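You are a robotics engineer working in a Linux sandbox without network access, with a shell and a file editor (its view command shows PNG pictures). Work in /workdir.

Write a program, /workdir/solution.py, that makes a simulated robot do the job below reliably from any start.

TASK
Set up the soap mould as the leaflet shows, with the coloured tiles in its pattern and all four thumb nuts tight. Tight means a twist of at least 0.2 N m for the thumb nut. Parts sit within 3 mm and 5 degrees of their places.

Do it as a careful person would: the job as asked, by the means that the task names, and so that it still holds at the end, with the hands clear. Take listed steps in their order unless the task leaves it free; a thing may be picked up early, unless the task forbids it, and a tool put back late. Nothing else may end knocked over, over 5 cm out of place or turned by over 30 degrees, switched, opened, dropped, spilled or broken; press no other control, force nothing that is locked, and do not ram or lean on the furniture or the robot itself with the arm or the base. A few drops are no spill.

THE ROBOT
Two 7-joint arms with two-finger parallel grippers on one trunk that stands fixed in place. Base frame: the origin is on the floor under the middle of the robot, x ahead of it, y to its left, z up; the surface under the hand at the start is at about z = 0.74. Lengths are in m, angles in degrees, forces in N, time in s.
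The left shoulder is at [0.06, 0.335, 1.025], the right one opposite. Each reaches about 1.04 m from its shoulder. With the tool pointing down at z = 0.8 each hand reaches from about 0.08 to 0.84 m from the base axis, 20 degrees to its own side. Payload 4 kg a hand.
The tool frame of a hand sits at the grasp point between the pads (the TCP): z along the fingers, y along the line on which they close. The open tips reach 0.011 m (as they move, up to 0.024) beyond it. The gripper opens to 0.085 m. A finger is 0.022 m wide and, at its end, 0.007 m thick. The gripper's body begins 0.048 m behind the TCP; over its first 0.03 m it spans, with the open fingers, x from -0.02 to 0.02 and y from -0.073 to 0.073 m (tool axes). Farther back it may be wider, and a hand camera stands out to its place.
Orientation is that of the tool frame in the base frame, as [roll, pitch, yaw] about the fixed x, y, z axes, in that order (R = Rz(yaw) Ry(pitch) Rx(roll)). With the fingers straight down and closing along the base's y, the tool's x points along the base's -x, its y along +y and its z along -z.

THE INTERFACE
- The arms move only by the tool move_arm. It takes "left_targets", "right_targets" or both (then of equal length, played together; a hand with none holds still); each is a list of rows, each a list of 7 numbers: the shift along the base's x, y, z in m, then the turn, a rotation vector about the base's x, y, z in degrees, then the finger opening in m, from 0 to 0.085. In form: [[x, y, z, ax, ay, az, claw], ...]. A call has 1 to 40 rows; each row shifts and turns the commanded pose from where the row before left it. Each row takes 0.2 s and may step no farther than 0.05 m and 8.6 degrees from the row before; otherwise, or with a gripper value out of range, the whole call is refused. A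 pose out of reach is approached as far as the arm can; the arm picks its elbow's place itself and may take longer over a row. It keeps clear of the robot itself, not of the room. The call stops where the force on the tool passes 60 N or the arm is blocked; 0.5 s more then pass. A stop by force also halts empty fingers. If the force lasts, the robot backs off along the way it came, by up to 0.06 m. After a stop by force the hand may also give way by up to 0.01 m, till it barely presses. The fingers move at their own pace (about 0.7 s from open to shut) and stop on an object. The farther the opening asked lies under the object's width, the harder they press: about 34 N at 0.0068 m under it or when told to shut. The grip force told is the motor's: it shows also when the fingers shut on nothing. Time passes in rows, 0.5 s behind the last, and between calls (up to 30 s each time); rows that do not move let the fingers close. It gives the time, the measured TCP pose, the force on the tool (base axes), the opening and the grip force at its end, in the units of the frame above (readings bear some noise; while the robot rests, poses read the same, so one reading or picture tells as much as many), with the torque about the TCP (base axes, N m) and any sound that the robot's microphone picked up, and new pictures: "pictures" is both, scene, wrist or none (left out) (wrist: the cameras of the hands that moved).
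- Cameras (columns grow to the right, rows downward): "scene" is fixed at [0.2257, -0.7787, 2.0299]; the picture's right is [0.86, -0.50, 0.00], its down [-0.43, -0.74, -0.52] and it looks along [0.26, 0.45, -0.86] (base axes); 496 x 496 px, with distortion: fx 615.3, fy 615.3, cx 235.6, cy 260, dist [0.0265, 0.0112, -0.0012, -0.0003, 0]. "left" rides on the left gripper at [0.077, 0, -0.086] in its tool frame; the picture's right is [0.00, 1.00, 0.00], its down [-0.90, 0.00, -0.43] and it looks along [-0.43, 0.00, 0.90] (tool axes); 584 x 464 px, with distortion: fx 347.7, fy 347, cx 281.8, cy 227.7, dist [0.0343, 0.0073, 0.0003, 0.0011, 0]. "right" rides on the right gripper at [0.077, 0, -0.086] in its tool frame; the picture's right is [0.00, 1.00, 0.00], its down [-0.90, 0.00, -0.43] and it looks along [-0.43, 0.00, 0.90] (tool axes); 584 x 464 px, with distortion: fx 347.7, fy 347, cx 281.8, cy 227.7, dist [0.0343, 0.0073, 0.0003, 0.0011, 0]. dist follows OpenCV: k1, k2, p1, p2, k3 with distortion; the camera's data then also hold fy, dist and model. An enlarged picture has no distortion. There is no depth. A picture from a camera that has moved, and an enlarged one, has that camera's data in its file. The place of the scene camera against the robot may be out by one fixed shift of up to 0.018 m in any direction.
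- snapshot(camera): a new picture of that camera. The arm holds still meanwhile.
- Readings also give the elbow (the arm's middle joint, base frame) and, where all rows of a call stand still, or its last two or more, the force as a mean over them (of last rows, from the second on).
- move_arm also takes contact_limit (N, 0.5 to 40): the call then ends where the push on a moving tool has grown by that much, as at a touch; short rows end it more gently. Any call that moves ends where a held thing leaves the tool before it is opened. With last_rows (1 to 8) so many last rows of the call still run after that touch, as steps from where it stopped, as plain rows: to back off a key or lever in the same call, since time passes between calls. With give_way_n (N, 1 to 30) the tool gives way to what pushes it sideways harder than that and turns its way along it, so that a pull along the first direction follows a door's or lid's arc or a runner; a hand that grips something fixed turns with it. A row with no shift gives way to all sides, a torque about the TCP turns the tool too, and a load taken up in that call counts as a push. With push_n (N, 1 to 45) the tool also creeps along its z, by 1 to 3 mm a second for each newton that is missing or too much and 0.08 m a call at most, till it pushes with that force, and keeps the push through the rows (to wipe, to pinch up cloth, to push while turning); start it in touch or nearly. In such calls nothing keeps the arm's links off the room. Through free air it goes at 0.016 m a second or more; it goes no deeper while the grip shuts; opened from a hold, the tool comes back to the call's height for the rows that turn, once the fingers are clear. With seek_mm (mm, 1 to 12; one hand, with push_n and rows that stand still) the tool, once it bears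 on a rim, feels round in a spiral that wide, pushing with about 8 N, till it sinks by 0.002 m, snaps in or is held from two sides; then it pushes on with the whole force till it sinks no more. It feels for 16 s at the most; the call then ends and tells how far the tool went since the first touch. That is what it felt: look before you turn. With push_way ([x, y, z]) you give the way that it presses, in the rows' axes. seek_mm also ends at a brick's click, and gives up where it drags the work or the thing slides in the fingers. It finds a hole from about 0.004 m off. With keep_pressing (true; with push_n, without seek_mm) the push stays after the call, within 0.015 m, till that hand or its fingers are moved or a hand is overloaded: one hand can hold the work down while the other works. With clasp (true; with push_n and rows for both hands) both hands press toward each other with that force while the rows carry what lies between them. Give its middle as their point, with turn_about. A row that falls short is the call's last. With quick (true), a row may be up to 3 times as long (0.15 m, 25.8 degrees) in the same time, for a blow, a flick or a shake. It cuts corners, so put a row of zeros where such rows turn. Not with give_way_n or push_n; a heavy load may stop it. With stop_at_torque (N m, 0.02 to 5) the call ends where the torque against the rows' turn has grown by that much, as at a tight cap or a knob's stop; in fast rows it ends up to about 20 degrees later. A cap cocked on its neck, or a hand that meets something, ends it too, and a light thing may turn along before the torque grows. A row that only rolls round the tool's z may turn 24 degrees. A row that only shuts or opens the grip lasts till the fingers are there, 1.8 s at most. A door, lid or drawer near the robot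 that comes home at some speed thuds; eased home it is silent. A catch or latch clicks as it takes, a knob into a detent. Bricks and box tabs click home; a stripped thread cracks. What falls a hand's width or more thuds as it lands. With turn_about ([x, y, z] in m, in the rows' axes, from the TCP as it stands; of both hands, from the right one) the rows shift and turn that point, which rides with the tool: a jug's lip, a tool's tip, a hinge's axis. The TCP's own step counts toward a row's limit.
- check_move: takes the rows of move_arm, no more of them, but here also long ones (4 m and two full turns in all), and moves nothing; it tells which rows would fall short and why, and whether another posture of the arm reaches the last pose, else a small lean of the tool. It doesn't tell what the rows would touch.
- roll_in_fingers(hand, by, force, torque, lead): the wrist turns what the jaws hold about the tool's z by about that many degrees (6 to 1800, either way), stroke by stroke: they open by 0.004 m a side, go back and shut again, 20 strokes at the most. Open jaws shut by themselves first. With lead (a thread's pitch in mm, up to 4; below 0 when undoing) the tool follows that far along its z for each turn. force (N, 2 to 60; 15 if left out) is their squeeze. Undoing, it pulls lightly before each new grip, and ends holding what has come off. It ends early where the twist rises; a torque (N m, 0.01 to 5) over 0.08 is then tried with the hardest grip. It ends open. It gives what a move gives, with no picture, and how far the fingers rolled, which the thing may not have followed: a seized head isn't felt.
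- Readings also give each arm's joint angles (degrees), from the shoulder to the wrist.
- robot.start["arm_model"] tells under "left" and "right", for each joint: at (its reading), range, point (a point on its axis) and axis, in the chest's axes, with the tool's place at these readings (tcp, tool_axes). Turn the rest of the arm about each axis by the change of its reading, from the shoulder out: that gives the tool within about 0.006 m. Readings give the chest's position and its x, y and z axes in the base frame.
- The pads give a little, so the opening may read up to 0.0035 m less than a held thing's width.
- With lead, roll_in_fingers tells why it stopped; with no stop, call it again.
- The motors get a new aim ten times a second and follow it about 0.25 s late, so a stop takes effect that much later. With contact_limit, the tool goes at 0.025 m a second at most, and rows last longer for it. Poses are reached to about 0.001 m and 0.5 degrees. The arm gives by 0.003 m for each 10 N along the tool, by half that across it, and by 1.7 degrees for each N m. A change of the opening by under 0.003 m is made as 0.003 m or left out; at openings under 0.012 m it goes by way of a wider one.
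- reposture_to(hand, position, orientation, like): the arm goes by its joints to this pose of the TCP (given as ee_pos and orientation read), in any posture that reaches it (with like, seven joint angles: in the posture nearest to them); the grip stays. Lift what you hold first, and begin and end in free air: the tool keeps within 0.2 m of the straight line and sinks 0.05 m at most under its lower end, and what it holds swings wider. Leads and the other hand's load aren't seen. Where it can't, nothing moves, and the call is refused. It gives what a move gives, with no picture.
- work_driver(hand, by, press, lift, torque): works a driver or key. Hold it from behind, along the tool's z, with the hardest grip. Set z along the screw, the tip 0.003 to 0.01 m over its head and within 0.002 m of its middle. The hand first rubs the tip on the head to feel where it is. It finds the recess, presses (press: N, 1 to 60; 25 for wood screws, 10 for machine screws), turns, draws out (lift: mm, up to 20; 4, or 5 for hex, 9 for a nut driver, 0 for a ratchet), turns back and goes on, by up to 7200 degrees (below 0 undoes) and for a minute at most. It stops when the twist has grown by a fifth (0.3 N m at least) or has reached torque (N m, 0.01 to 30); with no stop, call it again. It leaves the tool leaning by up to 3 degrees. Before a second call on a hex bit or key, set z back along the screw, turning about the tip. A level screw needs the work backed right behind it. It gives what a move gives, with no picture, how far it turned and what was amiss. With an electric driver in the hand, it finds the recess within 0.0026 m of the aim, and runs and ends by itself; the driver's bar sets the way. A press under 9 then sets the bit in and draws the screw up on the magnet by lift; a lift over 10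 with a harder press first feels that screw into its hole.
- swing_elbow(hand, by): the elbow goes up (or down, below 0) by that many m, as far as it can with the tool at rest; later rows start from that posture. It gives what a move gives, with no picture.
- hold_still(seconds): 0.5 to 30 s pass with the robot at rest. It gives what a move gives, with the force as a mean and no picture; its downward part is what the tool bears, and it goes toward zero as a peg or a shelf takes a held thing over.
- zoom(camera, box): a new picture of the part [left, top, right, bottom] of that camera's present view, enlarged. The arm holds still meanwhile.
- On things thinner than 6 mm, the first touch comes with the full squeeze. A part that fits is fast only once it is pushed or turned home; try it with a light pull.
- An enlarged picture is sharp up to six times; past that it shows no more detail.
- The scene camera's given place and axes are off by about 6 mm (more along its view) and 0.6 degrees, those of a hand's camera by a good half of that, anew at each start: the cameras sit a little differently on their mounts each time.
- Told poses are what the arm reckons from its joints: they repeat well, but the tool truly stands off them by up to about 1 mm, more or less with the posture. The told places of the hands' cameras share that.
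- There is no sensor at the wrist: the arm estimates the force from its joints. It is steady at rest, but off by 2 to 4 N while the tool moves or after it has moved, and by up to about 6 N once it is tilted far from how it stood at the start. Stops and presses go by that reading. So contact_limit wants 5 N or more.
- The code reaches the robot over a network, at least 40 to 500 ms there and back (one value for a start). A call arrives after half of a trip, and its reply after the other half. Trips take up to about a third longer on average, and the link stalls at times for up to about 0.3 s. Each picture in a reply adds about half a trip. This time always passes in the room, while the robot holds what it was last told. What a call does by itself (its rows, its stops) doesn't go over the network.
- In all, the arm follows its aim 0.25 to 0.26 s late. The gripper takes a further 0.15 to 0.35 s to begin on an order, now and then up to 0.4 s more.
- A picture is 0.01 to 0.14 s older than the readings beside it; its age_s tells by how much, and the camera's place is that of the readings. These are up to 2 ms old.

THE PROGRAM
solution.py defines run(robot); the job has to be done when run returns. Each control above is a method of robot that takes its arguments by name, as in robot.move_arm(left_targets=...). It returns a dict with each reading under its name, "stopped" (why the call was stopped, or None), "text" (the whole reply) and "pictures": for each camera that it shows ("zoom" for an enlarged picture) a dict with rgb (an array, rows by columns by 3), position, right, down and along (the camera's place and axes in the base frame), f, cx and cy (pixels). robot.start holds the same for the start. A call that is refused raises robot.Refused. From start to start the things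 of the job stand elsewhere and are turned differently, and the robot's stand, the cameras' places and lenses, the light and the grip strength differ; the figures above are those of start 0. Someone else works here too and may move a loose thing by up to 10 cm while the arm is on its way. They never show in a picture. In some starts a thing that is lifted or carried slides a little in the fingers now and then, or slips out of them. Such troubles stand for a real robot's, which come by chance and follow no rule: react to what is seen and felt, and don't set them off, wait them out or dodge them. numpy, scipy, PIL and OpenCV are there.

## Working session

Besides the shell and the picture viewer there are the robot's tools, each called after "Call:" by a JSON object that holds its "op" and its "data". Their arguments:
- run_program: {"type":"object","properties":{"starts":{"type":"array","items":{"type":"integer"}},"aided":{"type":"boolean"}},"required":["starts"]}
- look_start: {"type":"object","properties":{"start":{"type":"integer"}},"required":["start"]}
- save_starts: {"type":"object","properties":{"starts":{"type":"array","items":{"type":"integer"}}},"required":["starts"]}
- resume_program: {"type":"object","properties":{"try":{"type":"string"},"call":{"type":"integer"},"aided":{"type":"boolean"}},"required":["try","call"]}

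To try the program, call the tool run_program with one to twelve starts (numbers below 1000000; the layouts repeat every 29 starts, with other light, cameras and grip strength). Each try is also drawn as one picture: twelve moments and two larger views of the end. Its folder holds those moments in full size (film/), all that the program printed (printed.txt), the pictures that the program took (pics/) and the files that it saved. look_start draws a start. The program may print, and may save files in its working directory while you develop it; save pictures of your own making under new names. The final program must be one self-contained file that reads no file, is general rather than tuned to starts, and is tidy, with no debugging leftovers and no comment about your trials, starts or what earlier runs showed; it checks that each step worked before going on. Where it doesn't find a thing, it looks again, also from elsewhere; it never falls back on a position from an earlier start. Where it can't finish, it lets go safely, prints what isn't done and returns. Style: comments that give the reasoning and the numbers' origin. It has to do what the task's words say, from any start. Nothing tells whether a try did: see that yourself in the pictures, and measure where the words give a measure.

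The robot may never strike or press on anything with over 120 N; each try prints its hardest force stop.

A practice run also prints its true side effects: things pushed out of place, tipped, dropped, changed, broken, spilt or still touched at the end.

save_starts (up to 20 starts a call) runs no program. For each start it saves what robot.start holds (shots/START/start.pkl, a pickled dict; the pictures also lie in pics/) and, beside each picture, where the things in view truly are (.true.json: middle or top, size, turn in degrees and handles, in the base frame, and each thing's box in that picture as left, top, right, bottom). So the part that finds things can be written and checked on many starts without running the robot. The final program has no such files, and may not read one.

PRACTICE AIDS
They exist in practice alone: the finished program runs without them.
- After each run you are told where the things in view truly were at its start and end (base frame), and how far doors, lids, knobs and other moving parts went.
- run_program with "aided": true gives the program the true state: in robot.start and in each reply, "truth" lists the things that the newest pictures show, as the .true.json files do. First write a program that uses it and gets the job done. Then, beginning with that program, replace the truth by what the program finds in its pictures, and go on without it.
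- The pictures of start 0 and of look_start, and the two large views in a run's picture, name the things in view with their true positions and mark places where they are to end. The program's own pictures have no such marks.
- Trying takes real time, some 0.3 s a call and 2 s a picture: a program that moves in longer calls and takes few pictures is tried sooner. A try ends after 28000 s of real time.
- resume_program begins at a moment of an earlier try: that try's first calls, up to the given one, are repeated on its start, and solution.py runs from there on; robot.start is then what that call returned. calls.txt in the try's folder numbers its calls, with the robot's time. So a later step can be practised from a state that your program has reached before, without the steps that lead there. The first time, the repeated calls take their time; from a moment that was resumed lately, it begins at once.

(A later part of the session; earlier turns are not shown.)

```bash
cd /workdir; cat src/20_parts.py src/40_scene.py
```

```text
# ------------------------------------------------------------------- parts
# Sizes in mm, measured on close pictures of the kit. Each part has its origin in the
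# middle of its foot, x along its length and z up; the fingers close along its y.

TABLE = 0.74
DECK = 14.0                     # top of the base
RIM = DECK + 40.0               # top of the boards that stand on it
STUDS = [(x, y) for x in (-110.0, 110.0) for y in (-72.5, 72.5)]
STUD_TOP = 65.0
STUD = 6 * MM
POCKETS = [(x, y) for y in (31.0, -31.0) for x in (-69.0, -23.0, 23.0, 69.0)]
GROOVES = [(-95.4, 11.0), (-46.0, 5.0), (0.0, 5.0), (46.0, 5.0), (95.4, 11.0)]   # place, width
COLOURS = ("pink", "yellow", "green", "blue")


def base_shape():
    shape = Shape(6)
    shape.loop(rectangle(131.15, 91.1), DECK)
    shape.loop(rectangle(132, 92), 0, wall=1)
    shape.solid((-131.1, -91.1, 0), (131.1, 91.1, DECK - 3.5))
    for x, y in POCKETS:
        shape.loop(rectangle(21.5, 29.55, x, y), DECK)
        shape.loop(rectangle(21.5, 29.55, x, y), DECK - 3.4, wall=-1)
    for x, y in STUDS:
        shape.ring(x, y, STUD_TOP, 2, n=12)
        shape.post(x, y, RIM + 1, STUD_TOP - 2, 2.9)
    return shape


def side_shape():
    shape = Shape(5)
    notches = [(x + k * width / 2, y) for x, width in GROOVES[::-1]
               for k, y in ((1, 10), (1, 5), (-1, 5), (-1, 10))]
    shape.prism([(-120, -10), (120, -10), (120, 10), *notches, (-120, 10)], 0, 40)
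    shape.solid((-120, -10, 0), (120, 5, 40))
    ends = [120, *(x for x, y in notches if y == 10), -120]
    for a, b in zip(ends[::2], ends[1::2]):
        shape.solid((a, 4, 0), (b, 10, 40))
    for x in (-110, 110):
        shape.ring(x, -2.5, 40, 3.6, n=12)
    return shape


def board_shape(length, thickness, slots=(), upward=True):
    """A board 40 high; its slots are 5 wide and 20 deep, with a bevel of 2 at the mouth."""
    shape = Shape(4, slack=2.2)     # seen edge-on, its upper and lower edges run together
    level = (lambda z: z) if upward else (lambda z: 40 - z)
    cuts = [(x + dx, z) for x in slots[::-1]
            for dx, z in ((4.5, 40), (2.5, 38), (2.5, 20), (-2.5, 20), (-2.5, 38), (-4.5, 40))]
    a, t = length / 2, thickness / 2
    outline = [(-a, 0), (a, 0), (a, 40), *cuts, (-a, 40)]
    shape.prism([(x, level(z)) for x, z in outline], -t, t, axis=1)
    # Only its ends tell where it is along its length, so their outline gets more points.
    for x, z in itertools.product((-a, a), (0, 40)):
        shape.line((x, 0.7 - t, z), (x, t - 0.7, z), (-x * z, 0, 0), t / 4)
    shape.solid((-a, -t, level(0)), (a, t, level(20)))
    ends = [-a, *(x + dx for x in slots for dx in (-2.5, 2.5)), a]
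    for x0, x1 in zip(ends[::2], ends[1::2]):
        shape.solid((x0, -t, level(0)), (x1, t, level(40)))
    return shape


def tile_shape(colour):
    """A plate with a boss on it; each colour has a boss of its own form."""
    shape = Shape(3)
    shape.prism(rectangle(28, 20), 0, 7.2)
    shape.solid((-28, -20, 0), (28, 20, 7.2))
    if colour in ("yellow", "green"):
        a, b = (11.8, 11.8) if colour == "yellow" else (19.7, 10.3)
        shape.ring(0, 0, 18.2, a, b)
        shape.ring(0, 0, 7.2, a, b, wall=1)
        core = 0.7 * a, 0.7 * b
    else:
        hexagon = [(-11.2, -9.6), (11.2, -9.6), (19.8, 0), (11.2, 9.6), (-11.2, 9.6), (-19.8, 0)]
        corners = np.array(hexagon) if colour == "pink" else rectangle(17.7, 10)
        shape.loop(corners, 18.2)
        shape.loop(corners, 7.2, wall=1)
        core = np.abs(corners[0])
    shape.solid((-core[0], -core[1], 7), (*core, 18.2))
    return shape


NUT_HEIGHT = 15.0


def nut_shape():
    """A knurled head, 26 across and 10 high, on a collar."""
    shape = Shape(3, slack=2.6)     # brass blooms where it glares
    shape.ring(0, 0, NUT_HEIGHT, 12.55, n=32)
    for z, radius, n in ((5, 12.6, 32), (NUT_HEIGHT, 3.35, 24), (0, 3.35, 24), (0, 6.5, 24)):
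        shape.ring(0, 0, z, radius, n=n)
    # Four crossed boxes stand for the round head.
    for angle in range(0, 180, 45):
        shape.boxes += moved(flat(0, 0, 0, angle), [box((-11.5, -4.8, 5), (11.5, 4.8, NUT_HEIGHT))])
    shape.solid((-4.5, -4.5, 0), (4.5, 4.5, 6))
    return shape


def rack_shape():
    shape = Shape(6)
    shape.prism(rectangle(82, 114.5), 0, 8)
    shape.solid((-82, -114.5, 0), (82, 114.5, 8))
    for x in (-13, 67):
        shape.solid((x - 6, -114.5, 8), (x + 6, 114.5, 18))
    for y in (-68, 68):
        shape.solid((-80, y - 11, 8), (-58, y + 11, 18))
    return shape


class Kind:
    """A sort of part: its size, edges and colour, and how it is gripped.

    flips: the axes about which a half turn gives the same outline but another pose;
    width: between the pads; depth: of the finger tips under its top;
    offsets: places along its length where it may be gripped."""

    def __init__(self, name, size, shape, tint, flips="", width=0, depth=0, offsets=(0, -23, 23)):
        self.name, self.shape, self.tint = name, shape, tint
        self.size, self.offsets = np.array(size) * MM, np.array(offsets) * MM
        self.width, self.depth = width * MM, depth * MM
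        self.hull = box((-size[0] / 2, -size[1] / 2, 0), (size[0] / 2, size[1] / 2, size[2]))
        self.flips = [np.eye(4), *(self.spun(axis, 180) for axis in flips)]
        self.tile = tint in COLOURS
        corners = rectangle(size[0] / 2, size[1] / 2)
        if tint == "brass":
            corners = [turn("z", a)[:2, 0] * size[0] / 2 for a in range(0, 360, 45)]
        self.outline = Outline(corners, 0, 7.2 if self.tile else size[2])

    def spun(self, axis, degrees):
        """A turn about the part's middle."""
        return self.hull[0] @ frame(rot=turn(axis, degrees)) @ inv(self.hull[0])


BASE = Kind("base", (264, 184, DECK), base_shape(), "white")
RACK = Kind("rack", (164, 229, 8), rack_shape(), "brown")
SIDE = Kind("grooved side", (240, 20, 40), side_shape(), "wood", "z", 20, 22)
END = Kind("end board", (129, 10, 40), board_shape(129, 10), "wood", "", 10, 22)
SHORT = Kind("short divider", (129, 4, 40), board_shape(129, 4, (0,)), "white", "x", 4, 22)
# The long divider is gripped between two slots, since the short ones pass through these.
LONG = Kind("long divider", (179, 4, 40), board_shape(179, 4, (-46, 0, 46), False), "white", "x",
            4, 20, (-23, 23))
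NUT = Kind("thumb nut", (26, 26, NUT_HEIGHT), nut_shape(), "brass", "x", 26, 12.5, (0,))
TILES = {colour: Kind(f"{colour} tile", (56, 40, 18.5), tile_shape(colour), colour, "x", width, 10, (0,))
         for colour, width in zip(COLOURS, (20, 24, 21, 20))}
KIT = [SIDE] * 2 + [END] * 2 + [SHORT] * 3 + [LONG] + [*TILES.values()] * 2 + [NUT] * 4
SLOTS = [(LONG, flat(-0.069, 0, 0.008, 90)), *((SHORT, flat(0.027, y, 0.008, 0)) for y in (-0.084, -0.042, 0))]


class Part:
    """A thing on the table. seat is its pose on the base once it is fitted.

    state: "seen" from afar, "known" from close by, "moved" or "fallen" if it has to be found again."""

    def __init__(self, kind, pose, state="seen"):
        self.kind, self.pose, self.seat, self.state = kind, pose, None, state

    def __str__(self):
        return self.kind.name

    @property
    def middle(self):
        return put(self.pose, self.kind.hull[0][:3, 3])

    @property
    def upright(self):
        return self.pose[2, 2] > 0.7

    @property
    def solids(self):
        return moved(self.pose, self.kind.shape.boxes)

    @property
    def bulk(self):
        """The boxes that a hand has to keep clear of."""
        if self.kind is BASE:
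            studs = [box((x - 3, y - 3, 0), (x + 3, y + 3, STUD_TOP)) for x, y in STUDS]
            return moved(self.pose, [self.kind.hull, *studs])
        if self.kind is RACK or self.kind.tile:
            return self.solids
        return moved(self.pose, [self.kind.hull])


# ------------------------------------------------------------------- scene

# The part of the table that the arms can work on, in cells of 1 cm.
CELLS = np.stack([*np.meshgrid(np.arange(0.2, 1.0, 0.01), np.arange(-0.8, 0.8, 0.01), indexing="ij"),
                  np.full((80, 160), TABLE)], -1)
ON_FACE = turn("x", 90)


def table_tone(views):
    """The table's tone in a camera: the commonest one in the middle of the work area."""
    spots = CELLS[28:64, 20:140].reshape(-1, 3)
    tones = np.concatenate([sample(v.own_tone, v.pixels(spots[v.sees(spots)])) for v in views])
    tone = np.median(tones, 0)
    for _ in range(3):
        apart = np.abs(tones - tone)[:, :2].max(1)
        tone = np.median(tones[apart <= max(0.05, apart.min())], 0)
    return tone


def sliding(T, mm, degrees, else_=0):
    """The doubt of a pose that may have slid and turned on the table; else_ is that of height and tilt."""
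    upright = np.arange(3) == np.abs(T[2, :3]).argmax()
    return spread(np.where(upright, else_, mm), np.where(upright, degrees, else_))


def levelled(kind, T):
    """A pose set level on the table or the rack if it nearly lies so, and whether it does not."""
    k = np.abs(T[2, :3]).argmax()
    spin = np.cross(T[:3, k] * np.sign(T[2, k]), UP)
    centre, half = kind.hull
    middle = (T @ centre)[:3, 3]
    for floor in (TABLE, TABLE + RACK.size[2]):
        if norm(spin) < np.radians(2.5) and abs(middle[2] - half[k] - floor) < 3 * MM:
            rot = Rotation.from_rotvec(spin).as_matrix() @ T[:3, :3]
            return frame((*middle[:2], floor + half[k]), rot) @ inv(centre), False
    return T, True


class Scene:
    """What is known of the things on the table, and how they are found in views."""

    def __init__(self):
        self.parts, self.base, self.rack, self.card = [], None, None, []
        self.ground = np.zeros(CELLS.shape[:2])       # distance to the table's rim or a strange thing

    def things(self, *but):
        return [p for p in (self.base, self.rack, *self.parts) if p is not None and p not in but]

    def obstacles(self, point, *but, within=0.36):
        near = [p for p in self.things(*but) if norm(p.middle - point) < within]
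        return grown(self.card, 8 * MM) + [b for p in near for b in p.bulk]

    def screens(self, *but):
        """The boxes that may hide an edge."""
        return [b for p in self.things(*but) for b in grown(p.solids, -0.15 * MM)]

    def mould(self):
        return BASE.shape.joined([(p.kind.shape, p.seat) for p in self.parts if p.seat is not None])

    def set_base(self, T):
        self.base.pose = T
        for p in self.parts:
            if p.seat is not None:
                p.pose = T @ p.seat

    def map_ground(self, views):
        spots = CELLS.reshape(-1, 3)
        known = np.zeros(len(spots), bool)
        for p in self.things():
            known |= (np.abs(put(inv(p.pose @ p.kind.hull[0]), spots)) < p.kind.hull[1] + 0.025).all(1)
        bare = np.zeros(len(spots), bool)
        for view in views:
            bare |= view.sees(spots) & (sample(tinted(view.tone, None), view.pixels(spots)) < 0)
        bare, known = bare.reshape(CELLS.shape[:2]), known.reshape(CELLS.shape[:2])
        # The table's front rim runs across the robot: its rows are the ones that are mostly bare.
        table = ndimage.binary_closing(bare | known, iterations=2)
        table[:np.argmax((bare | known)[:, 30:130].mean(1) > 0.7)] = False
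        labels, _ = ndimage.label(table)
        table = ndimage.binary_fill_holes(labels == np.bincount(labels[table]).argmax())
        self.ground = ndimage.distance_transform_edt(table) * 0.01

    def inland(self, points):
        """How far points lie inside the free part of the table."""
        at = (np.asarray(points)[..., :2] - CELLS[0, 0, :2]) / 0.01
        return ndimage.map_coordinates(self.ground, np.moveaxis(at, -1, 0), order=1)

    def masks(self, kind, views, *but):
        """Each view with where it shows the kind's colour; 0 where a known thing is in the way."""
        known = self.things(*but)
        alike = {"brass": ("brass", "yellow", "wood")}.get(kind.tint, (kind.tint,))
        tiles = [p for p in known if p.kind.tile and p.seat is not None]
        tall = [b for p in known if p.kind not in (BASE, RACK) and p not in tiles for b in p.bulk]
        same = [b for p in known if p.kind.tint in alike and p.kind is not BASE for b in p.bulk]
        masks = []
        for view in views:
            mask = tinted(view.tone, kind.tint)
            if kind.tint in ("wood", "brass") and self.rack is not None:
                # The rack's hue lies close to that of shaded wood, which then counts for less.
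                mask[view.covered(self.rack.solids) & (view.tone[..., 2] < -0.2) & (mask > 0)] *= 0.3
            blind = view.covered(tall) & (mask < 0) | view.covered(grown(same, 2 * MM) + grown(self.card, 6 * MM))
            if self.base in known and BASE.tint in alike:
                on_it = [b for p in self.parts if p.seat is not None for b in grown(p.bulk, -1.5 * MM)]
                blind |= view.covered(grown(self.base.bulk, 2 * MM)) & ~view.covered(on_it)
            if self.ground.any():
                # The floor beside the table is as pale as a divider.
                pixels = np.stack(np.meshgrid(*(np.arange(0, n, 4) for n in view.size)), -1)
                off = np.uint8(self.inland(view.on_level(pixels, TABLE)) < 0.012)
                blind |= cv2.resize(off, view.size, interpolation=cv2.INTER_NEAREST).astype(bool) & (mask > 0)
            mask[blind] = 0
            masks.append((view, mask))
        return masks

    def sharpen(self, kind, views, T, *but, flips=(np.eye(4),), doubt=4, count=2):
        """Fit a thing to the edges in the views nearest to it; returns pose and share.

        What lies level on the table or the rack is held so; all else is free to tilt."""
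        middle = put(T, kind.hull[0][:3, 3])
        views = sorted((v for v in views if v.sees(middle[None], margin=5)[0]),
                       key=lambda v: norm(v.eye - middle))[:count] or views
        fits = []
        for flip in flips:
            start, free = levelled(kind, T @ flip)
            for _ in range(1 + free):
                doubts = sliding(start, doubt, 4, 4 * (free or count > 2))
                pose, share, edges = fit(views, kind.shape, start, doubts, self.screens(*but))
                start, free = levelled(kind, pose)
            # A way round that shows few edges must not win just because these few all match.
            fits.append((edges * (share - 0.5), start, share))
        note("    flips", kind.name, [round(f[2], 2) for f in fits])  #dev
        return max(fits, key=lambda f: f[0])[1:]

    def find(self, kind, views, *but, near=None, fallen=False):
        """The pose of a thing of a kind that is not known yet, or None."""
        def allowed(points):
            inside = ((points > CELLS[0, 0]) & (points < CELLS[-1, -1]))[:, :2].all(1)
            return inside if near is None else inside & (np.hypot(*(points - near)[:, :2].T) < 0.3)

        # The ways to lie (rotation, lift, tilt): boards may rest on the rack, a fallen part on anything.
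        rests = {END: [(np.eye(3), 0.008, 7), (ON_FACE, 0.018, 12)], SHORT: [(np.eye(3), 0.008, 0)],
                 LONG: [(np.eye(3), 0.008, 0)]}.get(kind, [(np.eye(3), 0, 0)])
        flips = [flip for flip in kind.flips if fallen or flip[2, 2] > 0]
        if fallen:
            rests = [(rest, *play) for rest in (np.eye(3), ON_FACE) for play in ((0, 0), (0.06, 30))]
        masks = self.masks(kind, views, *but)
        found = [(good - lift, T) for rest, lift, tilt in rests
                 for T, good, _ in propose(masks, kind.outline, rest, allowed, lift, tilt)]
        # No two things take up the same room.
        known = [b for p in self.things(self.rack, *but) for b in p.solids]
        found = sorted((f for f in found if clearance(moved(f[1], kind.shape.boxes), known) > -5 * MM),
                       key=lambda f: -f[0])
        fits = [(good, *self.sharpen(kind, views, T, *but, flips=flips))
                for good, T in found[:3] if good > max(0.4, found[0][0] - 0.12)]
        good, T, share = max(fits, key=lambda f: f[0] + f[2], default=(0, None, 0))
        note("  found", kind.name, good, share, T is None or T[:3, 3])  #dev
        return T if good + share > 1.3 else None

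    def take_stock(self, views):
        """Look for all that is still missing in the views; returns the kinds that are left."""
        if self.base is None:
            T = self.find(BASE, views)
            self.base = None if T is None else Part(BASE, T)
        if self.rack is None and (T := self.find(RACK, views)) is not None:
            # The rack's plate looks the same both ways round; the dividers in its slots do not.
            ways = [[(kind, *self.sharpen(kind, views, R @ slot, doubt=3)) for kind, slot in SLOTS]
                    for R in (T, T @ RACK.spun("z", 180))]
            k = np.argmax([sum(share for *_, share in way) for way in ways])
            note("  rack", [[round(w[2], 2) for w in way] for way in ways])  #dev
            self.rack = Part(RACK, T @ RACK.spun("z", 180 * k))
            self.parts += [Part(kind, pose) for kind, pose, share in ways[k] if share > 0.65]
        for kind in self.missing():
            if kind in self.missing() and (T := self.find(kind, views)) is not None:
                self.parts.append(Part(kind, T))
        return self.missing() + [BASE] * (self.base is None) + [RACK] * (self.rack is None)

    def missing(self):
        left = list(KIT)
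        for part in self.parts:
            if part.kind in left:
                left.remove(part.kind)
        return left
```

```bash
cd /workdir; cat src/30_arm.py src/50_plan.py
```

```text
# -------------------------------------------------------------------- arms

POINT_DOWN = np.diag([-1.0, 1.0, -1.0])   # fingers down, camera on the robot's side
WRIST = 0.3095      # TCP to the wrist joint (arm model)
UPPER_ARM, FOREARM = 0.4208, 0.3143
WIDE_OPEN = 0.085
REACH = 0.722       # shoulder to wrist: 0.735 fully stretched, less a margin for the elbow
LENS = frame((0.077, 0, -0.086), unit(np.array([[0, 1, 0], [-0.9025, 0, -0.4307],
                                                [-0.4307, 0, 0.9025]])).T)


class Trouble(Exception):
    """A step did not work out; the text says how."""


class Gone(Trouble):
    """A part has slipped out of the fingers."""


def leaning(twist, lean=(0.0, 0.0)):
    """Tool axes: turned about the vertical, then the tips swung along lean (x, y; degrees)."""
    return turn(unit(np.array([lean[1], -lean[0], 0.0])), norm(lean)) @ turn("z", twist) @ POINT_DOWN


def twist_and_lean(T):
    z = T[:3, 2]
    lean = unit(z[:2]) * np.degrees(np.arccos(np.clip(-z[2], -1, 1)))
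    return heading(POINT_DOWN @ leaning(0, lean).T @ T[:3, :3] @ POINT_DOWN), lean


def tip_depth(opening):
    """How far the finger tips reach past the TCP: they swing on links of 57 mm."""
    return float(np.sqrt(57.15 ** 2 - (opening / MM / 2 - 5.9) ** 2) - 32.8) * MM


def hand_boxes(opening):
    """The hand in the tool frame: pads, their brackets and links, then body and camera."""
    w, tip = opening / MM / 2, tip_depth(opening) / MM
    fingers = [((-11, w, tip - 37.5), (11, w + 7, tip)),
               ((-10, w + 7, tip - 40), (10, w + 14, tip - 8)),
               ((-20, w, tip - 70), (20, w + 22, tip - 39)),
               ((-14, w + 22, tip - 95), (14, min(w + 50, 73), tip - 48))]
    return [*(box(np.multiply(a, (1, k, 1)), np.multiply(b, (1, k, 1))) for a, b in fingers for k in (1, -1)),
            box((-20, -50, -78), (20, 50, -48)), box((-50, -50, -310), (50, 50, -78)),
            box((45, -25, -200), (110, 25, -72))]


def pad_shape(opening):
    """The edges of the two pads that the hand's own camera shows."""
    shape = Shape(2)
    root = tip_depth(opening) / MM - 37.3
    for k in (-1, 1):
        inner, rubber, outer = k * (opening / MM / 2 + np.array([0, 1.55, 6.6]))
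        for x, y in ((-11.1, inner), (10.8, rubber), (10.8, outer)):
            shape.line((x, y, root + 2), (x, y, root + 30))
        # The tip is rounded: its outline lies 34.45 from the root.
        for x, z in ((10.8, root), (10.5, root + 34.45)):
            shape.line((x, rubber, z), (x, outer - k, z), step=0.5)
        shape.line((-9, inner, root), (9, inner, root))
    return shape


class Arm:
    """One arm: keeps the commanded pose (aim) and turns poses into rows."""

    def __init__(self, link, hand):
        self.link, self.hand = link, hand
        self.side = 1 if hand == "left" else -1
        self.shoulder = np.array(link.last["chest position"]) + (0.06, 0.335 * self.side, 0)
        self.home = frame((0.45, 0.6 * self.side, 1.0), leaning(120 * self.side))    # out of the other's way
        self.aim = self.pose
        self.claw = min(self.opening, WIDE_OPEN)
        self.mount = LENS                   # the camera in the tool frame
        self.table = np.zeros(3)            # the table's tone in this camera
        self.part = self.way = None         # what the hand holds, and with which grip
        self.held = None                    # the part's pose in the tool frame

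    def reading(self, name):
        return np.array(self.link.last[f"{self.hand}_{name}"], float)

    @property
    def pose(self):
        rot = Rotation.from_euler("xyz", self.reading("orientation"), degrees=True)
        return frame(self.reading("ee_pos"), rot.as_matrix())

    @property
    def opening(self):
        return float(self.reading("grip_width"))

    @property
    def load(self):
        """The boxes of what the hand holds, in the tool frame."""
        return [] if self.part is None else moved(self.held, [self.part.kind.hull])

    @property
    def wound_now(self):
        return -self.side * self.reading("joint angles")[6]

    def wrist(self, T):
        """Where T puts the wrist, from the shoulder: distance over the floor, bearing (rad), height."""
        x, y, z = T[:3, 3] - WRIST * T[:3, 2] - self.shoulder
        return np.array([np.hypot(x, y), np.arctan2(y, x), z])

    def with_wrist(self, place, rot):
        """The tool pose with these axes that has its wrist at a place."""
        r, bearing, z = place
        return frame(self.shoulder + (r * np.cos(bearing), r * np.sin(bearing), z) + WRIST * rot[:, 2], rot)

    def stretch(self, T):
        return norm(self.wrist(T)[::2])

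    def posture(self, T):
        """The seven joint angles that give T with the elbow at its highest; the arms mirror each other."""
        r, bearing, z = self.wrist(T)
        d, u, f = np.hypot(r, z), UPPER_ARM, FOREARM
        rise, bend = np.arccos(np.clip([(d * d + u * u - f * f) / (2 * d * u), (d * d - u * u - f * f) / (2 * u * f)], -1, 1))
        bearing, lift, bend = np.degrees([bearing, np.arctan2(r, z) - rise, bend])
        R = (turn("z", bearing) @ turn("y", lift + bend)).T @ T[:3, :3]
        roll, pitch, spin = np.degrees(np.arctan2([R[1, 2], norm(R[:2, 2]), -R[2, 1]], [R[0, 2], R[2, 2], R[2, 0]]))
        return np.array([-self.side * bearing, lift, 0, bend, self.side * roll, pitch, self.side * spin])

    def wound(self, T):
        """How far T winds the last joint, anticlockwise from the middle of its range."""
        return -self.side * self.posture(T)[6]

    def reaches(self, T, margin=1.0):
        """Whether T keeps a margin from the ends of the joints (6th: 117, 7th: 175 degrees).

        The upper arm must not stand upright, nor the hand in line with the forearm:
        through such poses the arm comes out in a posture that cannot be foreseen."""
        if self.stretch(T) > REACH + 0.008 * (1 - margin):
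            return False
        _, lift, _, _, roll, pitch, spin = self.posture(T)
        return (lift > 16 * margin and pitch * np.cos(np.radians(roll)) > 8 * margin
                and pitch < 116 - 6 * margin and abs(spin) < 175 - 30 * margin)

    def path(self, goals, step=0.045):
        """Tool poses, one for each row, through some goals.

        The wrist swings round the shoulder, so that the way stays within reach if its ends are."""
        poses, start, wound = [], self.aim, self.wound_now
        for goal in goals:
            (t0, l0), (t1, l1) = twist_and_lean(start), twist_and_lean(goal)
            w0, w1, spin = self.wrist(start), self.wrist(goal), wrap(t1 - t0)
            if abs(spin) > 12 or norm((goal - start)[:2, 3]) > 0.05:
                # Turn the way round that the last joint allows.
                need = self.wound(goal) - wound
                spin, wound = need + wrap(spin - need), wound + need
            # A lean that is the same within the hand at both ends turns with it: the load stays level.
            swept = spin * (norm(turn("z", spin)[:2, :2] @ l0 - l1) < 6)
            l1 = turn("z", -swept)[:2, :2] @ l1

            def at(k):
                lean = turn("z", k * swept)[:2, :2] @ (l0 + k * (l1 - l0))
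                return self.with_wrist(w0 + k * (w1 - w0), leaning(t0 + k * spin, lean))

            length = 8 * max(map(norm, np.diff([at(k / 8)[:3, 3] for k in range(9)], axis=0)))
            n = int(max(1, np.ceil(length / step), np.ceil((abs(spin) + norm(l1 - l0)) / 8)))
            poses += [at(k / n) for k in range(1, n + 1)]
            start = goal
        return poses

    def swept(self, goals):
        """The boxes of hand and load all along the way through some goals."""
        return [b for T in self.path(goals) or [self.aim] for b in moved(T, [*hand_boxes(0.05), *self.load])]

    def play(self, rows, **options):
        """Run rows; returns why the arm was stopped, or None."""
        for i in range(0, len(rows), 40):
            some = [[float(x) for x in row] for row in rows[i:i + 40]]
            reply = self.link.call("move_arm", **{f"{self.hand}_targets": some}, **options)
            stopped = reply["stopped"] or ("it fell short" if "out of reach" in reply["text"] else None)
            if stopped:
                self.aim = self.pose
                break
        # The thinnest part is 4 mm thick.
        if self.part is not None and self.claw == 0 and (self.opening < 2 * MM or "left the" in str(stopped)):
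            part, self.part = self.part, None
            part.pose, part.state = self.pose @ self.held, "fallen"
            raise Gone(f"the {part} slipped out of the {self.hand} hand")
        return stopped

    def go(self, *goals, claw=None, step=0.045, rest=0, **options):
        """Move through poses; returns why the arm was stopped, or None."""
        self.claw = self.claw if claw is None else claw
        rows = []
        for to in self.path(goals, step):
            spin = Rotation.from_matrix(to[:3, :3] @ self.aim[:3, :3].T).as_rotvec(degrees=True)
            rows.append([*(to[:3, 3] - self.aim[:3, 3]), *spin, self.claw])
            self.aim = to
        return self.play(rows + [[0, 0, 0, 0, 0, 0, self.claw]] * rest, **options)

    def settle(self, T, within=0.4 * MM):
        """Go to T and take off what the measured pose misses.

        The joints stick and slip by about 0.3 mm and 0.2 degrees in every move, so
        each further miss is taken off by a smaller share."""
        for gain in (1.0, 1.0, 0.6, 0.4):
            miss = T[:3, 3] - self.pose[:3, 3]
            spin = Rotation.from_matrix(T[:3, :3] @ self.pose[:3, :3].T).as_rotvec()
            note("settle", S(np.r_[miss, spin]))  #dev
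            # A turn counts by what it does to the end of a board, 0.1 m away.
            if max(norm(miss * (1, 1, 0.3)), 0.1 * norm(spin * (0.4, 0.4, 1))) < within:
                break
            rot = Rotation.from_rotvec(gain * spin).as_matrix()
            self.move(frame(self.aim[:3, 3] + gain * miss, rot @ self.aim[:3, :3]), rest=1)

    def move(self, *poses, **options):
        """Like go, for a way that ought to be free."""
        stopped = self.go(*poses, **options)
        if stopped:
            raise Trouble(f"the {self.hand} arm was stopped: {stopped}")

    def grip(self, opening):
        self.go(claw=opening, rest=1)

    def lift_elbow(self):
        """Left to itself, the elbow wanders to the side with every turn of the hand."""
        if abs(self.reading("joint angles")[2]) > 25:
            self.link.call("swing_elbow", hand=self.hand, by=0.3)
            note("elbow", self.reading("joint angles"), self.posture(self.pose))  #dev

    def untangle(self):
        """Go home by the joints if the arm is far from the posture that is planned with."""
        if np.abs(self.reading("joint angles") - self.posture(self.pose)).max() > 90:
            self.aim = self.pose
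            self.go(self.with_wrist((0.45, self.wrist(self.pose)[1], 0.3), self.pose[:3, :3]))
            angles = Rotation.from_matrix(self.home[:3, :3]).as_euler("xyz", degrees=True)
            self.link.call("reposture_to", hand=self.hand, position=self.home[:3, 3].tolist(),
                           orientation=angles.tolist(), like=self.posture(self.home).tolist())
            self.aim = self.pose

    def view(self, picture):
        fingers = moved(self.pose, hand_boxes(self.opening)[:8], 0.5 * MM)
        return View(picture, self.pose @ self.mount, fingers, self.table)

    def calibrate(self, views):
        """Find how the camera truly sits, from the open fingers in its views, and its colour cast.

        Returns whether the fingers were made out."""
        tools = [view.pose @ inv(self.mount) for view in views]
        own = [copy.copy(view) for view in views]
        for view in own:
            view.pose, view.fingers = self.mount, ()
        pads, fits = pad_shape(self.opening), []
        # The camera may be off by 10 mm across its view and by 20 mm along it. From far off
        # the fit takes one edge of a pad for the next, and then matches under half of them.
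        for start in sorted(itertools.product((0, -7, 7), (0, -7, 7), (0, -9, 9, -18, 18)),
                            key=lambda start: norm(np.multiply(start, (3, 3, 1)))):
            T = frame(LENS[:3, :3] @ start * MM)
            for doubt, wide in ((spread((9, 9, 14), 1.3), True), (spread(2, 1), True), (spread(2, 1), False)):
                T, share, _ = fit(own, pads, T, doubt, wide=wide)
            fits.append((share, T))
            if len(fits) > 2 and max(share for share, _ in fits) > 0.92:
                break
        share, T = max(fits, key=lambda f: f[0])
        if share < 0.75:
            return False
        self.mount = inv(T) @ self.mount
        for view, tool in zip(views, tools):
            view.pose = tool @ self.mount
        self.table = table_tone(views)
        for view in views:
            view.table = self.table
        note("calibrate", share, S(gap(LENS, self.mount)), self.table)  #dev
        return True

    def look(self):
        return self.view(self.link.call("snapshot", camera=self.hand)["pictures"][self.hand])

    def facing(self, point, rot, distance, row=0.0):
        """Tool pose whose camera sees a point from a distance, row degrees below the middle."""
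        camera = rot @ LENS[:3, :3]
        ray = camera @ turn("x", -row) @ UP
        return frame(np.asarray(point) - distance * ray - rot @ LENS[:3, 3], rot)


class Link:
    """The robot's calls, with the newest readings kept."""

    def __init__(self, robot):
        self.robot, self.last = robot, dict(robot.start)

    def call(self, name, **arguments):
        try:
            reply = getattr(self.robot, name)(**arguments)
        except self.robot.Refused as refusal:
            raise Trouble(f"{name} was refused: {refusal}") from None
        self.last.update(reply)
        return reply


# ---------------------------------------------------------------- planning

CRUISE = TABLE + 0.095      # hand and load travel above this: studs reach 0.065, and a load may sag
PLAY = 7 * MM               # between each open finger and the part that it goes for
TIGHT = 3.5 * MM            # the same where parts stand close together
LEANS = (0, 12, -12, 24, -24, 36, -36, 48, -48, 60, -60)    # a leaning tool reaches farther
MEETING = np.array([0.46, 0.0, 0.98])       # free air in front of the robot, where the hands meet


class Grip:
    """A way to hold a part. up (to the hand) and across (the closing line) are in its frame.

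    lean: about the closing line; roll: about the part's length, so that the pads tip
    the part as they close. tool is the hand's pose once they have, take the one before."""

    def __init__(self, kind, up, across, offset, lean, roll=0, play=PLAY):
        self.height = height = np.abs(up) @ kind.size
        depth = min(22 * MM, max(height - 2.5 * MM, 0.8 * height))
        round_ = kind is NUT and abs(across[2]) < 0.5
        self.width = kind.width if round_ else np.abs(across) @ kind.size
        # From the top, across the thickness or the boss: the hold in which a part is fitted.
        self.proper = up[2] > 0.5 and (round_ or abs(across[1]) > 0.5)
        if self.proper:
            self.width, depth = kind.width, kind.depth
        rot = turn(across, lean) @ np.c_[np.cross(up, across), across, -up]
        tips = kind.hull[0][:3, 3] + (offset, 0, 0) + up * (height / 2 - depth)
        pivot = frame(tips + up * depth / 2)
        # A leaning pad reaches down with a corner, so its middle stays higher and goes on farther.
        slant = np.radians(lean)
        tips += (up * 10 * abs(np.sin(slant)) + np.cross(up, across) * 8 * np.sin(2 * slant)) * MM
        self.tool = frame(tips - rot[:, 2] * tip_depth(self.width), rot)
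        self.take = pivot @ frame(rot=turn("x", roll)) @ inv(pivot) @ self.tool
        self.opening = self.width + 2 * play + depth * abs(np.sin(np.radians(roll)))
        self.load = moved(inv(self.tool), [kind.hull])
        self.up, self.offset, self.lean, self.roll = up, abs(offset), abs(lean), abs(roll)
        self.cost = (self.lean + 400 * self.offset + 4 * self.roll + 20 * (play < PLAY)
                     + 30 * (up[2] > 0.5 and not self.proper))


def grips(kind, up=UP):
    """All ways to take a part of which the side nearest to up (own frame) lies on top."""
    k = np.abs(up).argmax()
    return grips_from(kind, k, np.sign(up[k]))


@functools.lru_cache(None)
def grips_from(kind, k, sign):
    up = np.eye(3)[k] * sign
    lines = [s * e for e in np.eye(3) for s in (1, -1) if e @ up == 0 and e @ kind.size < 0.06]
    if kind is NUT and k == 2:
        lines = [turn("z", angle)[0] for angle in range(0, 360, 30)]
    ways = list(itertools.product(lines, kind.offsets, LEANS))
    if kind.size[0] > 0.1:
        # A board that stands or lies close along something else may still be free toward an end.
        outer = np.linspace(0.046, kind.size[0] / 2 - 0.012, 1 + int(kind.size[0] / 0.1))
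        ways += itertools.product(lines, [*outer, *-outer], LEANS)
        ways += itertools.product(lines, [*kind.offsets, *outer, *-outer], LEANS[:5], [0], [TIGHT])
        if k == 2:
            ways += itertools.product(lines, kind.offsets, (0, 24, -24), (15, -15, 30, -30))
    else:
        ways += itertools.product(lines, kind.offsets, LEANS[:5], [0], [TIGHT])
    return sorted((Grip(kind, up, *way) for way in ways), key=lambda grip: grip.cost)


def raised(tool, load=()):
    """A tool pose lifted as far as it takes to clear all parts."""
    return shifted(tool, UP * max(0.0, CRUISE - lowest(moved(tool, [*hand_boxes(0.03), *load]))))


class Planner(Scene):
    """Chooses arms, grips and places; it moves nothing."""

    def __init__(self, arms):
        super().__init__()
        self.arms = arms

    def other(self, arm):
        return self.arms[arm is self.arms[0]]

    def room(self, tool, opening, *but):
        """Clearance of a hand from the table and from all things but the named ones."""
        hand = moved(tool, hand_boxes(opening))
        return min(clearance(hand, self.obstacles(tool[:3, 3], *but)), lowest(hand) - TABLE + 3 * MM)

    def effort(self, arm, tool, opening, load, *but):
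        """How awkward a pose is for a hand that comes to it from above; infinite if it cannot."""
        over = raised(tool, load)
        if not (arm.reaches(tool) and arm.reaches(over)):
            return np.inf
        room = self.room(tool, opening, *but)
        if room < 1.5 * MM or clearance(moved(over, hand_boxes(opening)), self.card) < 10 * MM:
            return np.inf
        return abs(arm.wound(tool)) / 30 - min(room, 8 * MM) / MM + 10 * arm.stretch(tool)

    def taking(self, arm, part, grip, pose=None):
        tool = (part.pose if pose is None else pose) @ grip.take
        return self.effort(arm, tool, grip.opening, grip.load, part)

    def fitting(self, arm, part, grip, slot):
        """The effort to fit a part with a grip, and the seat for it."""
        # A nut is turned in the hold in which it is set on, so the tool has to stand upright.
        if not grip.proper or grip.roll or grip.offset > 0.03 or grip.lean > (0 if slot.kind is NUT else 36):
            return np.inf, None
        return min(((self.effort(arm, self.base.pose @ seat @ grip.tool, grip.width + 10 * MM, grip.load, part), seat)
                    for seat in slot.seats), key=lambda way: way[0])

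    def fitting_grips(self, part, slot):
        """The ways (cost, arm, grip) in which a part can be set into a slot."""
        ways = [(grip.cost + self.fitting(arm, part, grip, slot)[0], arm, grip)
                for grip in grips(part.kind) for arm in self.arms]
        return sorted((way for way in ways if way[0] < np.inf), key=lambda way: way[0])

    def best_pick(self, part, ways, pose=None):
        """The best of some ways (cost, arm, grip) once the taking is counted in, or None."""
        best = (np.inf,)
        for cost, arm, grip in ways:
            # No taking has an effort below -8.
            if cost - 8 < best[0]:
                best = min(best, (cost + self.taking(arm, part, grip, pose), arm, grip), key=lambda way: way[0])
        return best if best[0] < np.inf else None

    def meeting(self, kind, giver, grip):
        """Where a part that is held the wrong way up passes to the other hand: (pose, grip) or None."""
        taker = self.other(giver)
        hold = moved(grip.tool, hand_boxes(grip.width + 8 * MM))
        for second in grips(kind):
            if not second.proper or second.lean or second.roll or clearance(
                    hold, moved(second.tool, hand_boxes(second.opening))) < 1.5 * MM:
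                continue
            # The hands come from their own sides, both leaning alike.
            a, b = grip.tool[:3, 2], second.tool[:3, 2]
            sideways = unit(b - a) * giver.side
            for down in [unit(a + b)] if a @ b > -0.9 else [turn(a, k) @ grip.tool[:3, 0] for k in range(0, 360, 45)]:
                pose = frame(MEETING, np.array([np.cross(down, sideways), sideways, -down])) @ inv(kind.hull[0])
                if all(arm.reaches(pose @ g.tool) and abs(arm.wound(pose @ g.tool)) < 110
                       for arm, g in ((giver, grip), (taker, second))):
                    return pose, second
        return None

    def passing_grips(self, part):
        """The ways (cost, arm, grip) to take a part that is not upright and hand it over."""
        return [(grip.cost, arm, grip) for grip in grips(part.kind, part.pose[2, :3]) for arm in self.arms
                if grip.lean <= 24 and not grip.roll and self.meeting(part.kind, arm, grip)]

    def spot(self, arm, part, grip, ways, keep_free=()):
        """A free place where a hand can set a part down, so that one of the ways takes it again.

        With no ways, or none that works, any free place is given. The part keeps its top side."""
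        level = turn("x", np.degrees(np.arctan2(*grip.up[1:]))) if grip.up[0] == 0 else turn("y", -90 * grip.up[0])
        centre, half = part.kind.hull
        taken = [*keep_free, *(b for p in self.things(part) for b in moved(p.pose, [p.kind.hull]))]
        spots = CELLS[::2, ::2].reshape(-1, 3)
        free = np.min([self.inland(spots), *(np.hypot(*np.maximum(np.abs(put(inv(T), spots)) - size, 0)[:, :2].T)
                                             for T, size in taken)], 0)
        spots = spots[free > 0.04]
        # Best are places in front of the robot, near the hand's own side, with room round them.
        spots = spots[np.argsort(np.hypot(*(spots[:, :2] - (0.48, 0.12 * arm.side)).T)
                                 - 2 * np.minimum(free[free > 0.04], 0.07))]
        fallback = None
        for point, yaw in itertools.product(spots[:300], range(0, 360, 30)):
            pose = frame(point + UP * (np.abs(grip.up) @ half), turn("z", yaw) @ level) @ inv(centre)
            hull = moved(pose, [part.kind.hull])
            if (arm.stretch(pose @ grip.tool) < REACH
                    and self.inland(put(hull[0][0], CORNERS * half)).min() > 0.03
                    and clearance(hull, taken) > 0.015
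                    and self.effort(arm, pose @ grip.tool, grip.opening, grip.load, part) < np.inf):
                if not ways or self.best_pick(part, ways, pose):
                    return pose, True
                fallback = pose if fallback is None else fallback
        return fallback, False

    def shortfall(self, base):
        """By how much an upright hand that turns a nut lacks reach or room, at the worst stud."""
        lacks = []
        for x, y in STUDS:
            tools = [frame(put(base, np.array([x, y, 105]) * MM), leaning(twist)) for twist in range(0, 360, 45)]
            lacks.append(min(arm.stretch(tools[0]) for arm in self.arms) - (REACH - 0.012))
            if max(lacks) < 0:
                low = [b for tool in tools for b in moved(shifted(tool, -0.02 * UP), hand_boxes(0.04)[-1:])]
                lacks.append(0.02 - clearance(low, self.card))
        return max(lacks)

    def stud_holds(self, shift):
        """A stud and a tool pose for each hand, by which they can slide the base together; or None."""
        holds = [[], []]
        for k, (x, y), twist in itertools.product((0, 1), STUDS, range(0, 360, 45)):
            # The studs stand 10 mm proud of the sides.
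            tool = frame(put(self.base.pose, np.array([x, y, STUD_TOP - 8.5]) * MM) + UP * tip_depth(STUD), leaning(twist))
            cost = sum(self.effort(self.arms[k], shifted(tool, d), STUD + 2 * PLAY, (), *self.things()) for d in (0, shift))
            if cost < np.inf:
                holds[k].append((cost, tool))
        for (_, left), (_, right) in sorted(itertools.product(*holds), key=lambda pair: pair[0][0] + pair[1][0]):
            if left[1, 3] > right[1, 3] + 0.06 and clearance(*(moved(T, hand_boxes(0.03)) for T in (left, right))) > 0.025:
                return left, right
        return None

    def best_slide(self):
        """How to slide the base within reach: (shift, tool poses, swept boxes, parts in the way) or None."""
        base, best = self.base.pose, (np.inf, None)
        fixed = [*self.card, *self.rack.solids[:1]]
        least = min(5 * MM, clearance(moved(base, [BASE.hull]), fixed) - MM)
        loose = [p for p in self.parts if p.seat is None]
        shifts = [np.array([x, y, 0]) / 100 for x in range(-22, 3, 2) for y in range(-20, 21, 2)]
        for shift in sorted(shifts, key=norm):
            if norm(shift) > best[0]:
                break
            if self.shortfall(shifted(base, shift)) > 0:
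                continue
            swept = [b for k in np.linspace(0.1, 1, 10) for b in moved(shifted(base, k * shift), [BASE.hull])]
            if clearance(swept, fixed) < least or self.inland(put(swept[-1][0], CORNERS * BASE.hull[1])).min() < 0.015:
                continue
            in_way = [p for p in loose if clearance(swept, moved(p.pose, [p.kind.hull])) < 5 * MM]
            # Clearing a part away is as much bother as 0.1 m more of sliding.
            cost = norm(shift) + 0.1 * len(in_way)
            if cost < best[0] and (tools := self.stud_holds(shift)):
                best = cost, (shift, tools, swept, in_way)
        return best[1]

    def lookouts(self, arm, point, distance):
        """Poses from which an arm's camera sees a point from a distance."""
        outward = unit((point - arm.shoulder)[:2])
        poses = [raised(arm.facing(point, leaning(twist, outward * lean), distance, -5))
                 for lean in (0, -15, 15, -30, 30, 45) for twist in range(0, 360, 30)]
        return [T for T in poses if arm.reaches(T) and self.room(T, WIDE_OPEN) > 0.015]

    def viewpoints(self, point, distance, count):
        """An arm, and poses from which its camera sees a point from well apart."""
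        arm = self.arms[int(point[1] < 0)]
        poses = self.lookouts(arm, point, distance)
        chosen = sorted(poses, key=lambda T: norm((T @ LENS)[:2, 3] - point[:2]))[:1]
        while 0 < len(chosen) < count:
            # Apart counts up to 0.6 of the distance: beyond that a steeper view is better.
            chosen.append(max(poses, key=lambda T: 0.2 * (T @ LENS)[2, 3] + min(
                0.6 * distance, *(norm((T @ LENS - C @ LENS)[:3, 3]) for C in chosen))))
        return arm, sorted(chosen, key=lambda T: abs(arm.wound(T) - np.copysign(180, arm.wound_now)))
```

```bash
cd /workdir; cat src/60_hands.py
```

```text
# ---------------------------------------------------------------- handling

SWEEPS = ((0.6, 0.42), (0.5, 0.33), (0.66, 0.36))     # how far ahead the cameras aim, and from how far


class Hands(Planner):
    """Looking, taking and setting down."""

    def __init__(self, robot):
        link = Link(robot)
        super().__init__([Arm(link, hand) for hand in HANDS])

    def route(self, arm, goal):
        """Poses that lead up, over all parts, round the leaflet and down to a goal."""
        start, end = raised(arm.aim, arm.load), raised(goal, arm.load)
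        routes = []
        # Where the direct way is no good, the arm draws in before it swings.
        for radius in (REACH, 0.62, 0.54, 0.46):
            inner = [arm.with_wrist(np.minimum(arm.wrist(T), (radius, np.inf, np.inf)), T[:3, :3]) for T in (start, end)]
            # A hand that swings from one lean to another may dip on the way.
            dip = max(0.0, CRUISE - 0.012 - lowest(arm.swept([start, *inner, end])))
            poses = [start, *(shifted(T, UP * dip) for T in inner), end]
            poses = [T for T, before in zip([*poses, goal], [arm.aim, *poses]) if not np.allclose(T, before)]
            faults = (sum(not arm.reaches(T, 0.3) for T in arm.path(poses))
                      + 100 * (clearance(arm.swept(poses), self.card) < 6 * MM))
            routes.append((faults, poses))
            if not faults:
                break
        return min(routes, key=lambda route: route[0])[1]

    def travel(self, arm, goal, claw=None, alone=True):
        """Take a hand to a pose in free air; alone: the other arm makes way first."""
        if alone:
            self.park(self.other(arm))
        # In free air the measured pose is the true commanded one; the reckoned one drifts.
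        arm.aim = arm.pose
        if claw is not None and raised(arm.aim)[2, 3] > arm.aim[2, 3] + 0.01:
            arm.move(raised(arm.aim))       # the fingers must not spread among the parts
        arm.move(*self.route(arm, goal), claw=claw, rest=2)
        miss = gap(goal, arm.pose)
        if norm(miss[:3]) > 0.01 or norm(miss[3:]) > np.radians(5):
            raise Trouble(f"the {arm.hand} arm did not get to its goal")
        arm.lift_elbow()

    def park(self, arm):
        if norm(arm.pose[:3, 3] - arm.home[:3, 3]) > 0.015:
            self.travel(arm, arm.home, alone=False)

    def look_from(self, arm, pose):
        self.travel(arm, pose, WIDE_OPEN)
        return arm.look()

    def sweep(self, arm, x, distance):
        """Views of an arm's half of the table; the picture's long side lies along x."""
        rot = leaning(90 * arm.side, (0, -12 * arm.side))
        return [self.look_from(arm, arm.facing((x, y * arm.side, TABLE), rot, distance, -13.5))
                for y in (0.46, 0.23, 0.0)]

    def circle(self, point, distance, count=3):
        """Views of a point from several sides."""
        arm, poses = self.viewpoints(point, distance, count)
        return [self.look_from(arm, T) for T in poses]

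    def inspect(self, part):
        """Measure how a part lies, with its height and tilt, from close by."""
        views = self.circle(part.middle, 0.26)
        for doubt, flips in ((10, part.kind.flips), (3, part.kind.flips[:1])):
            T, share = self.sharpen(part.kind, views, part.pose, part, flips=flips, doubt=doubt, count=3)
            note("inspect", part, S(gap(part.pose, T)), share, T[2])  #dev
            part.pose = T
        part.state = "known" if share > 0.7 else "moved"

    def find_again(self, part):
        """Look for a part round where it was, then all over the table, then in the mould."""
        spot = np.r_[part.middle[:2], TABLE]
        looks = [lambda: self.circle(spot, 0.38),
                 lambda: [view for arm in self.arms for view in self.sweep(arm, *SWEEPS[0])],
                 lambda: self.circle(self.base.middle, 0.3, 4)]
        for look in looks:
            views = look()
            for fallen in (False, True)[part.state == "fallen":]:
                T = self.find(part.kind, views, part, fallen=fallen)
                if T is not None:
                    part.pose, part.state = T, "seen"
                    return
        raise Trouble(f"the {part} is nowhere to be seen")

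    def pick(self, arm, part, grip):
        note("===== pick", part, arm.hand, grip.lean, grip.proper, grip.width)  #dev
        self.travel(arm, raised(part.pose @ grip.take), grip.opening)
        view, doubt = arm.look(), sliding(part.pose, 7, 3 * (part.kind is not NUT))
        # From afar it is easy to mistake which face of a side has the grooves.
        starts = [part.pose @ flip for flip in part.kind.flips if flip[2, 2] > 0 and (part.upright or flip[0, 0] > 0)]
        fits = [fit([view], part.kind.shape, T, doubt, self.screens(part)) for T in starts]
        best = np.argmax([share for _, share, _ in fits])
        T, share, _ = fits[best]
        note("sight", S(gap(part.pose, T)), [round(f[1], 2) for f in fits])  #dev
        if share < 0.7:
            part.state = "moved"
            raise Trouble(f"the {part} is no longer where it was")
        part.pose = T
        if best:
            raise Trouble(f"the {part} stands the other way round")
        part.state = "moved"        # until it is felt between the fingers
        self.close_on(arm, part, grip, UP)
        arm.move(shifted(arm.aim, UP * 0.02), step=0.01)

    def close_on(self, arm, part, grip, back):
        """Go in on a part, against the direction back, and grip it."""
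        tool = part.pose @ grip.take
        arm.aim = arm.pose
        arm.move(shifted(tool, back * 0.035), rest=2)
        arm.go(shifted(tool, arm.aim[:3, 3] - arm.pose[:3, 3]), contact_limit=10)
        if norm(arm.pose[:3, 3] - tool[:3, 3]) > 5 * MM:
            raise Trouble(f"the fingers met something on the way to the {part}")
        if grip.height < 6 * MM:
            # So little stands proud that the tips must scrape the table; they swing down as they close.
            arm.go(shifted(arm.aim, -UP * 0.006), step=0.0015, contact_limit=7)
            arm.aim = arm.pose
            arm.move(shifted(arm.aim, UP * (tip_depth(grip.width) - tip_depth(grip.opening))), rest=1)
        arm.grip(0.0)
        miss = gap(tool, arm.pose)
        note("grip", arm.opening, S(miss))  #dev
        if abs(arm.opening - grip.width) > 2 * MM:
            arm.grip(grip.opening)
            raise Trouble(f"the {part} is not between the fingers")
        # The pads centre and square the part; only a miss along their faces remains.
        arm.part, arm.way, arm.held = part, grip, inv(grip.tool @ frame(miss[:3] * (1, 0, 1)))

    def let_go(self, arm, opening, back=UP):
        part, arm.part = arm.part, None
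        part.pose = arm.pose @ arm.held
        arm.grip(opening)
        arm.aim = arm.pose
        arm.move(raised(shifted(arm.aim, back * 0.06)), rest=1)

    def set_down(self, arm, pose):
        """Stand the held part at a free spot. It is let go only when the table bears it."""
        part, tool = arm.part, pose @ inv(arm.held)
        note("set down", part, pose[:3, 3], heading(pose))  #dev
        self.travel(arm, raised(tool, arm.load))
        arm.move(shifted(tool, UP * 0.025))
        arm.go(shifted(tool, -UP * 0.006), step=0.003, contact_limit=8)
        note("touch", S(gap(tool, arm.pose)))  #dev
        self.let_go(arm, arm.way.opening)
        T, share, _ = fit([arm.look()], part.kind.shape, pose, sliding(pose, 6, 4), self.screens(part))
        note("stands", S(gap(pose, T)), share)  #dev
        part.pose, part.state = T, "known" if share > 0.7 else "fallen"

    def set_aside(self, arm, ways=()):
        pose, _ = self.spot(arm, arm.part, arm.way, ways)
        if pose is None:
            raise Trouble(f"there is no free spot for the {arm.part}")
        self.set_down(arm, pose)

    def relay(self, part, ways, keep_free=()):
        """Move a part to a spot from which one of the ways (cost, arm, grip) can take it."""
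        options = [(grip.cost, arm, grip) for grip in grips(part.kind, part.pose[2, :3]) for arm in self.arms]
        for _ in range(6):
            best = self.best_pick(part, options)
            if best is None:
                break
            _, arm, grip = best
            pose, serves = self.spot(arm, part, grip, ways, keep_free)
            if serves:
                self.pick(arm, part, grip)
                return self.set_down(arm, pose)
            options = [way for way in options if way[2] is not grip or way[1] is not arm]
        # A neighbour may stand too close for the fingers; then that one has to make way.
        around = moved(part.pose, [part.kind.hull], 0.03)
        for other in self.parts if not keep_free else ():
            if other is not part and other.seat is None and clearance(other.bulk, around) < 0:
                with contextlib.suppress(Trouble):
                    return self.relay(other, (), around)
        part.state = "moved"        # perhaps it does not lie as was thought
        raise Trouble(f"no hand can bring the {part} to where it is needed")

    def hand_over(self, giver):
        """Pass a part that is held the wrong way up to the other hand, which takes it by its top."""
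        part, taker = giver.part, self.other(giver)
        pose, grip = self.meeting(part.kind, giver, giver.way)
        self.travel(giver, pose @ inv(giver.held))
        part.pose = giver.pose @ giver.held
        back = part.pose[:3, 2]
        self.travel(taker, shifted(part.pose @ grip.tool, back * 0.07), grip.opening, alone=False)
        giver.move(rest=1)
        T, share, _ = fit([taker.look()], part.kind.shape, part.pose, spread(4, 3),
                          moved(giver.pose, hand_boxes(giver.opening), MM))
        note("offered", S(gap(part.pose, T)), share)  #dev
        if share > 0.7:
            part.pose = T
        try:
            self.close_on(taker, part, grip, back)
        except Trouble:
            taker.move(shifted(taker.pose, back * 0.08))
            raise
        self.let_go(giver, giver.way.width + 8 * MM, -giver.pose[:3, 2])
        self.park(giver)
        return taker
```

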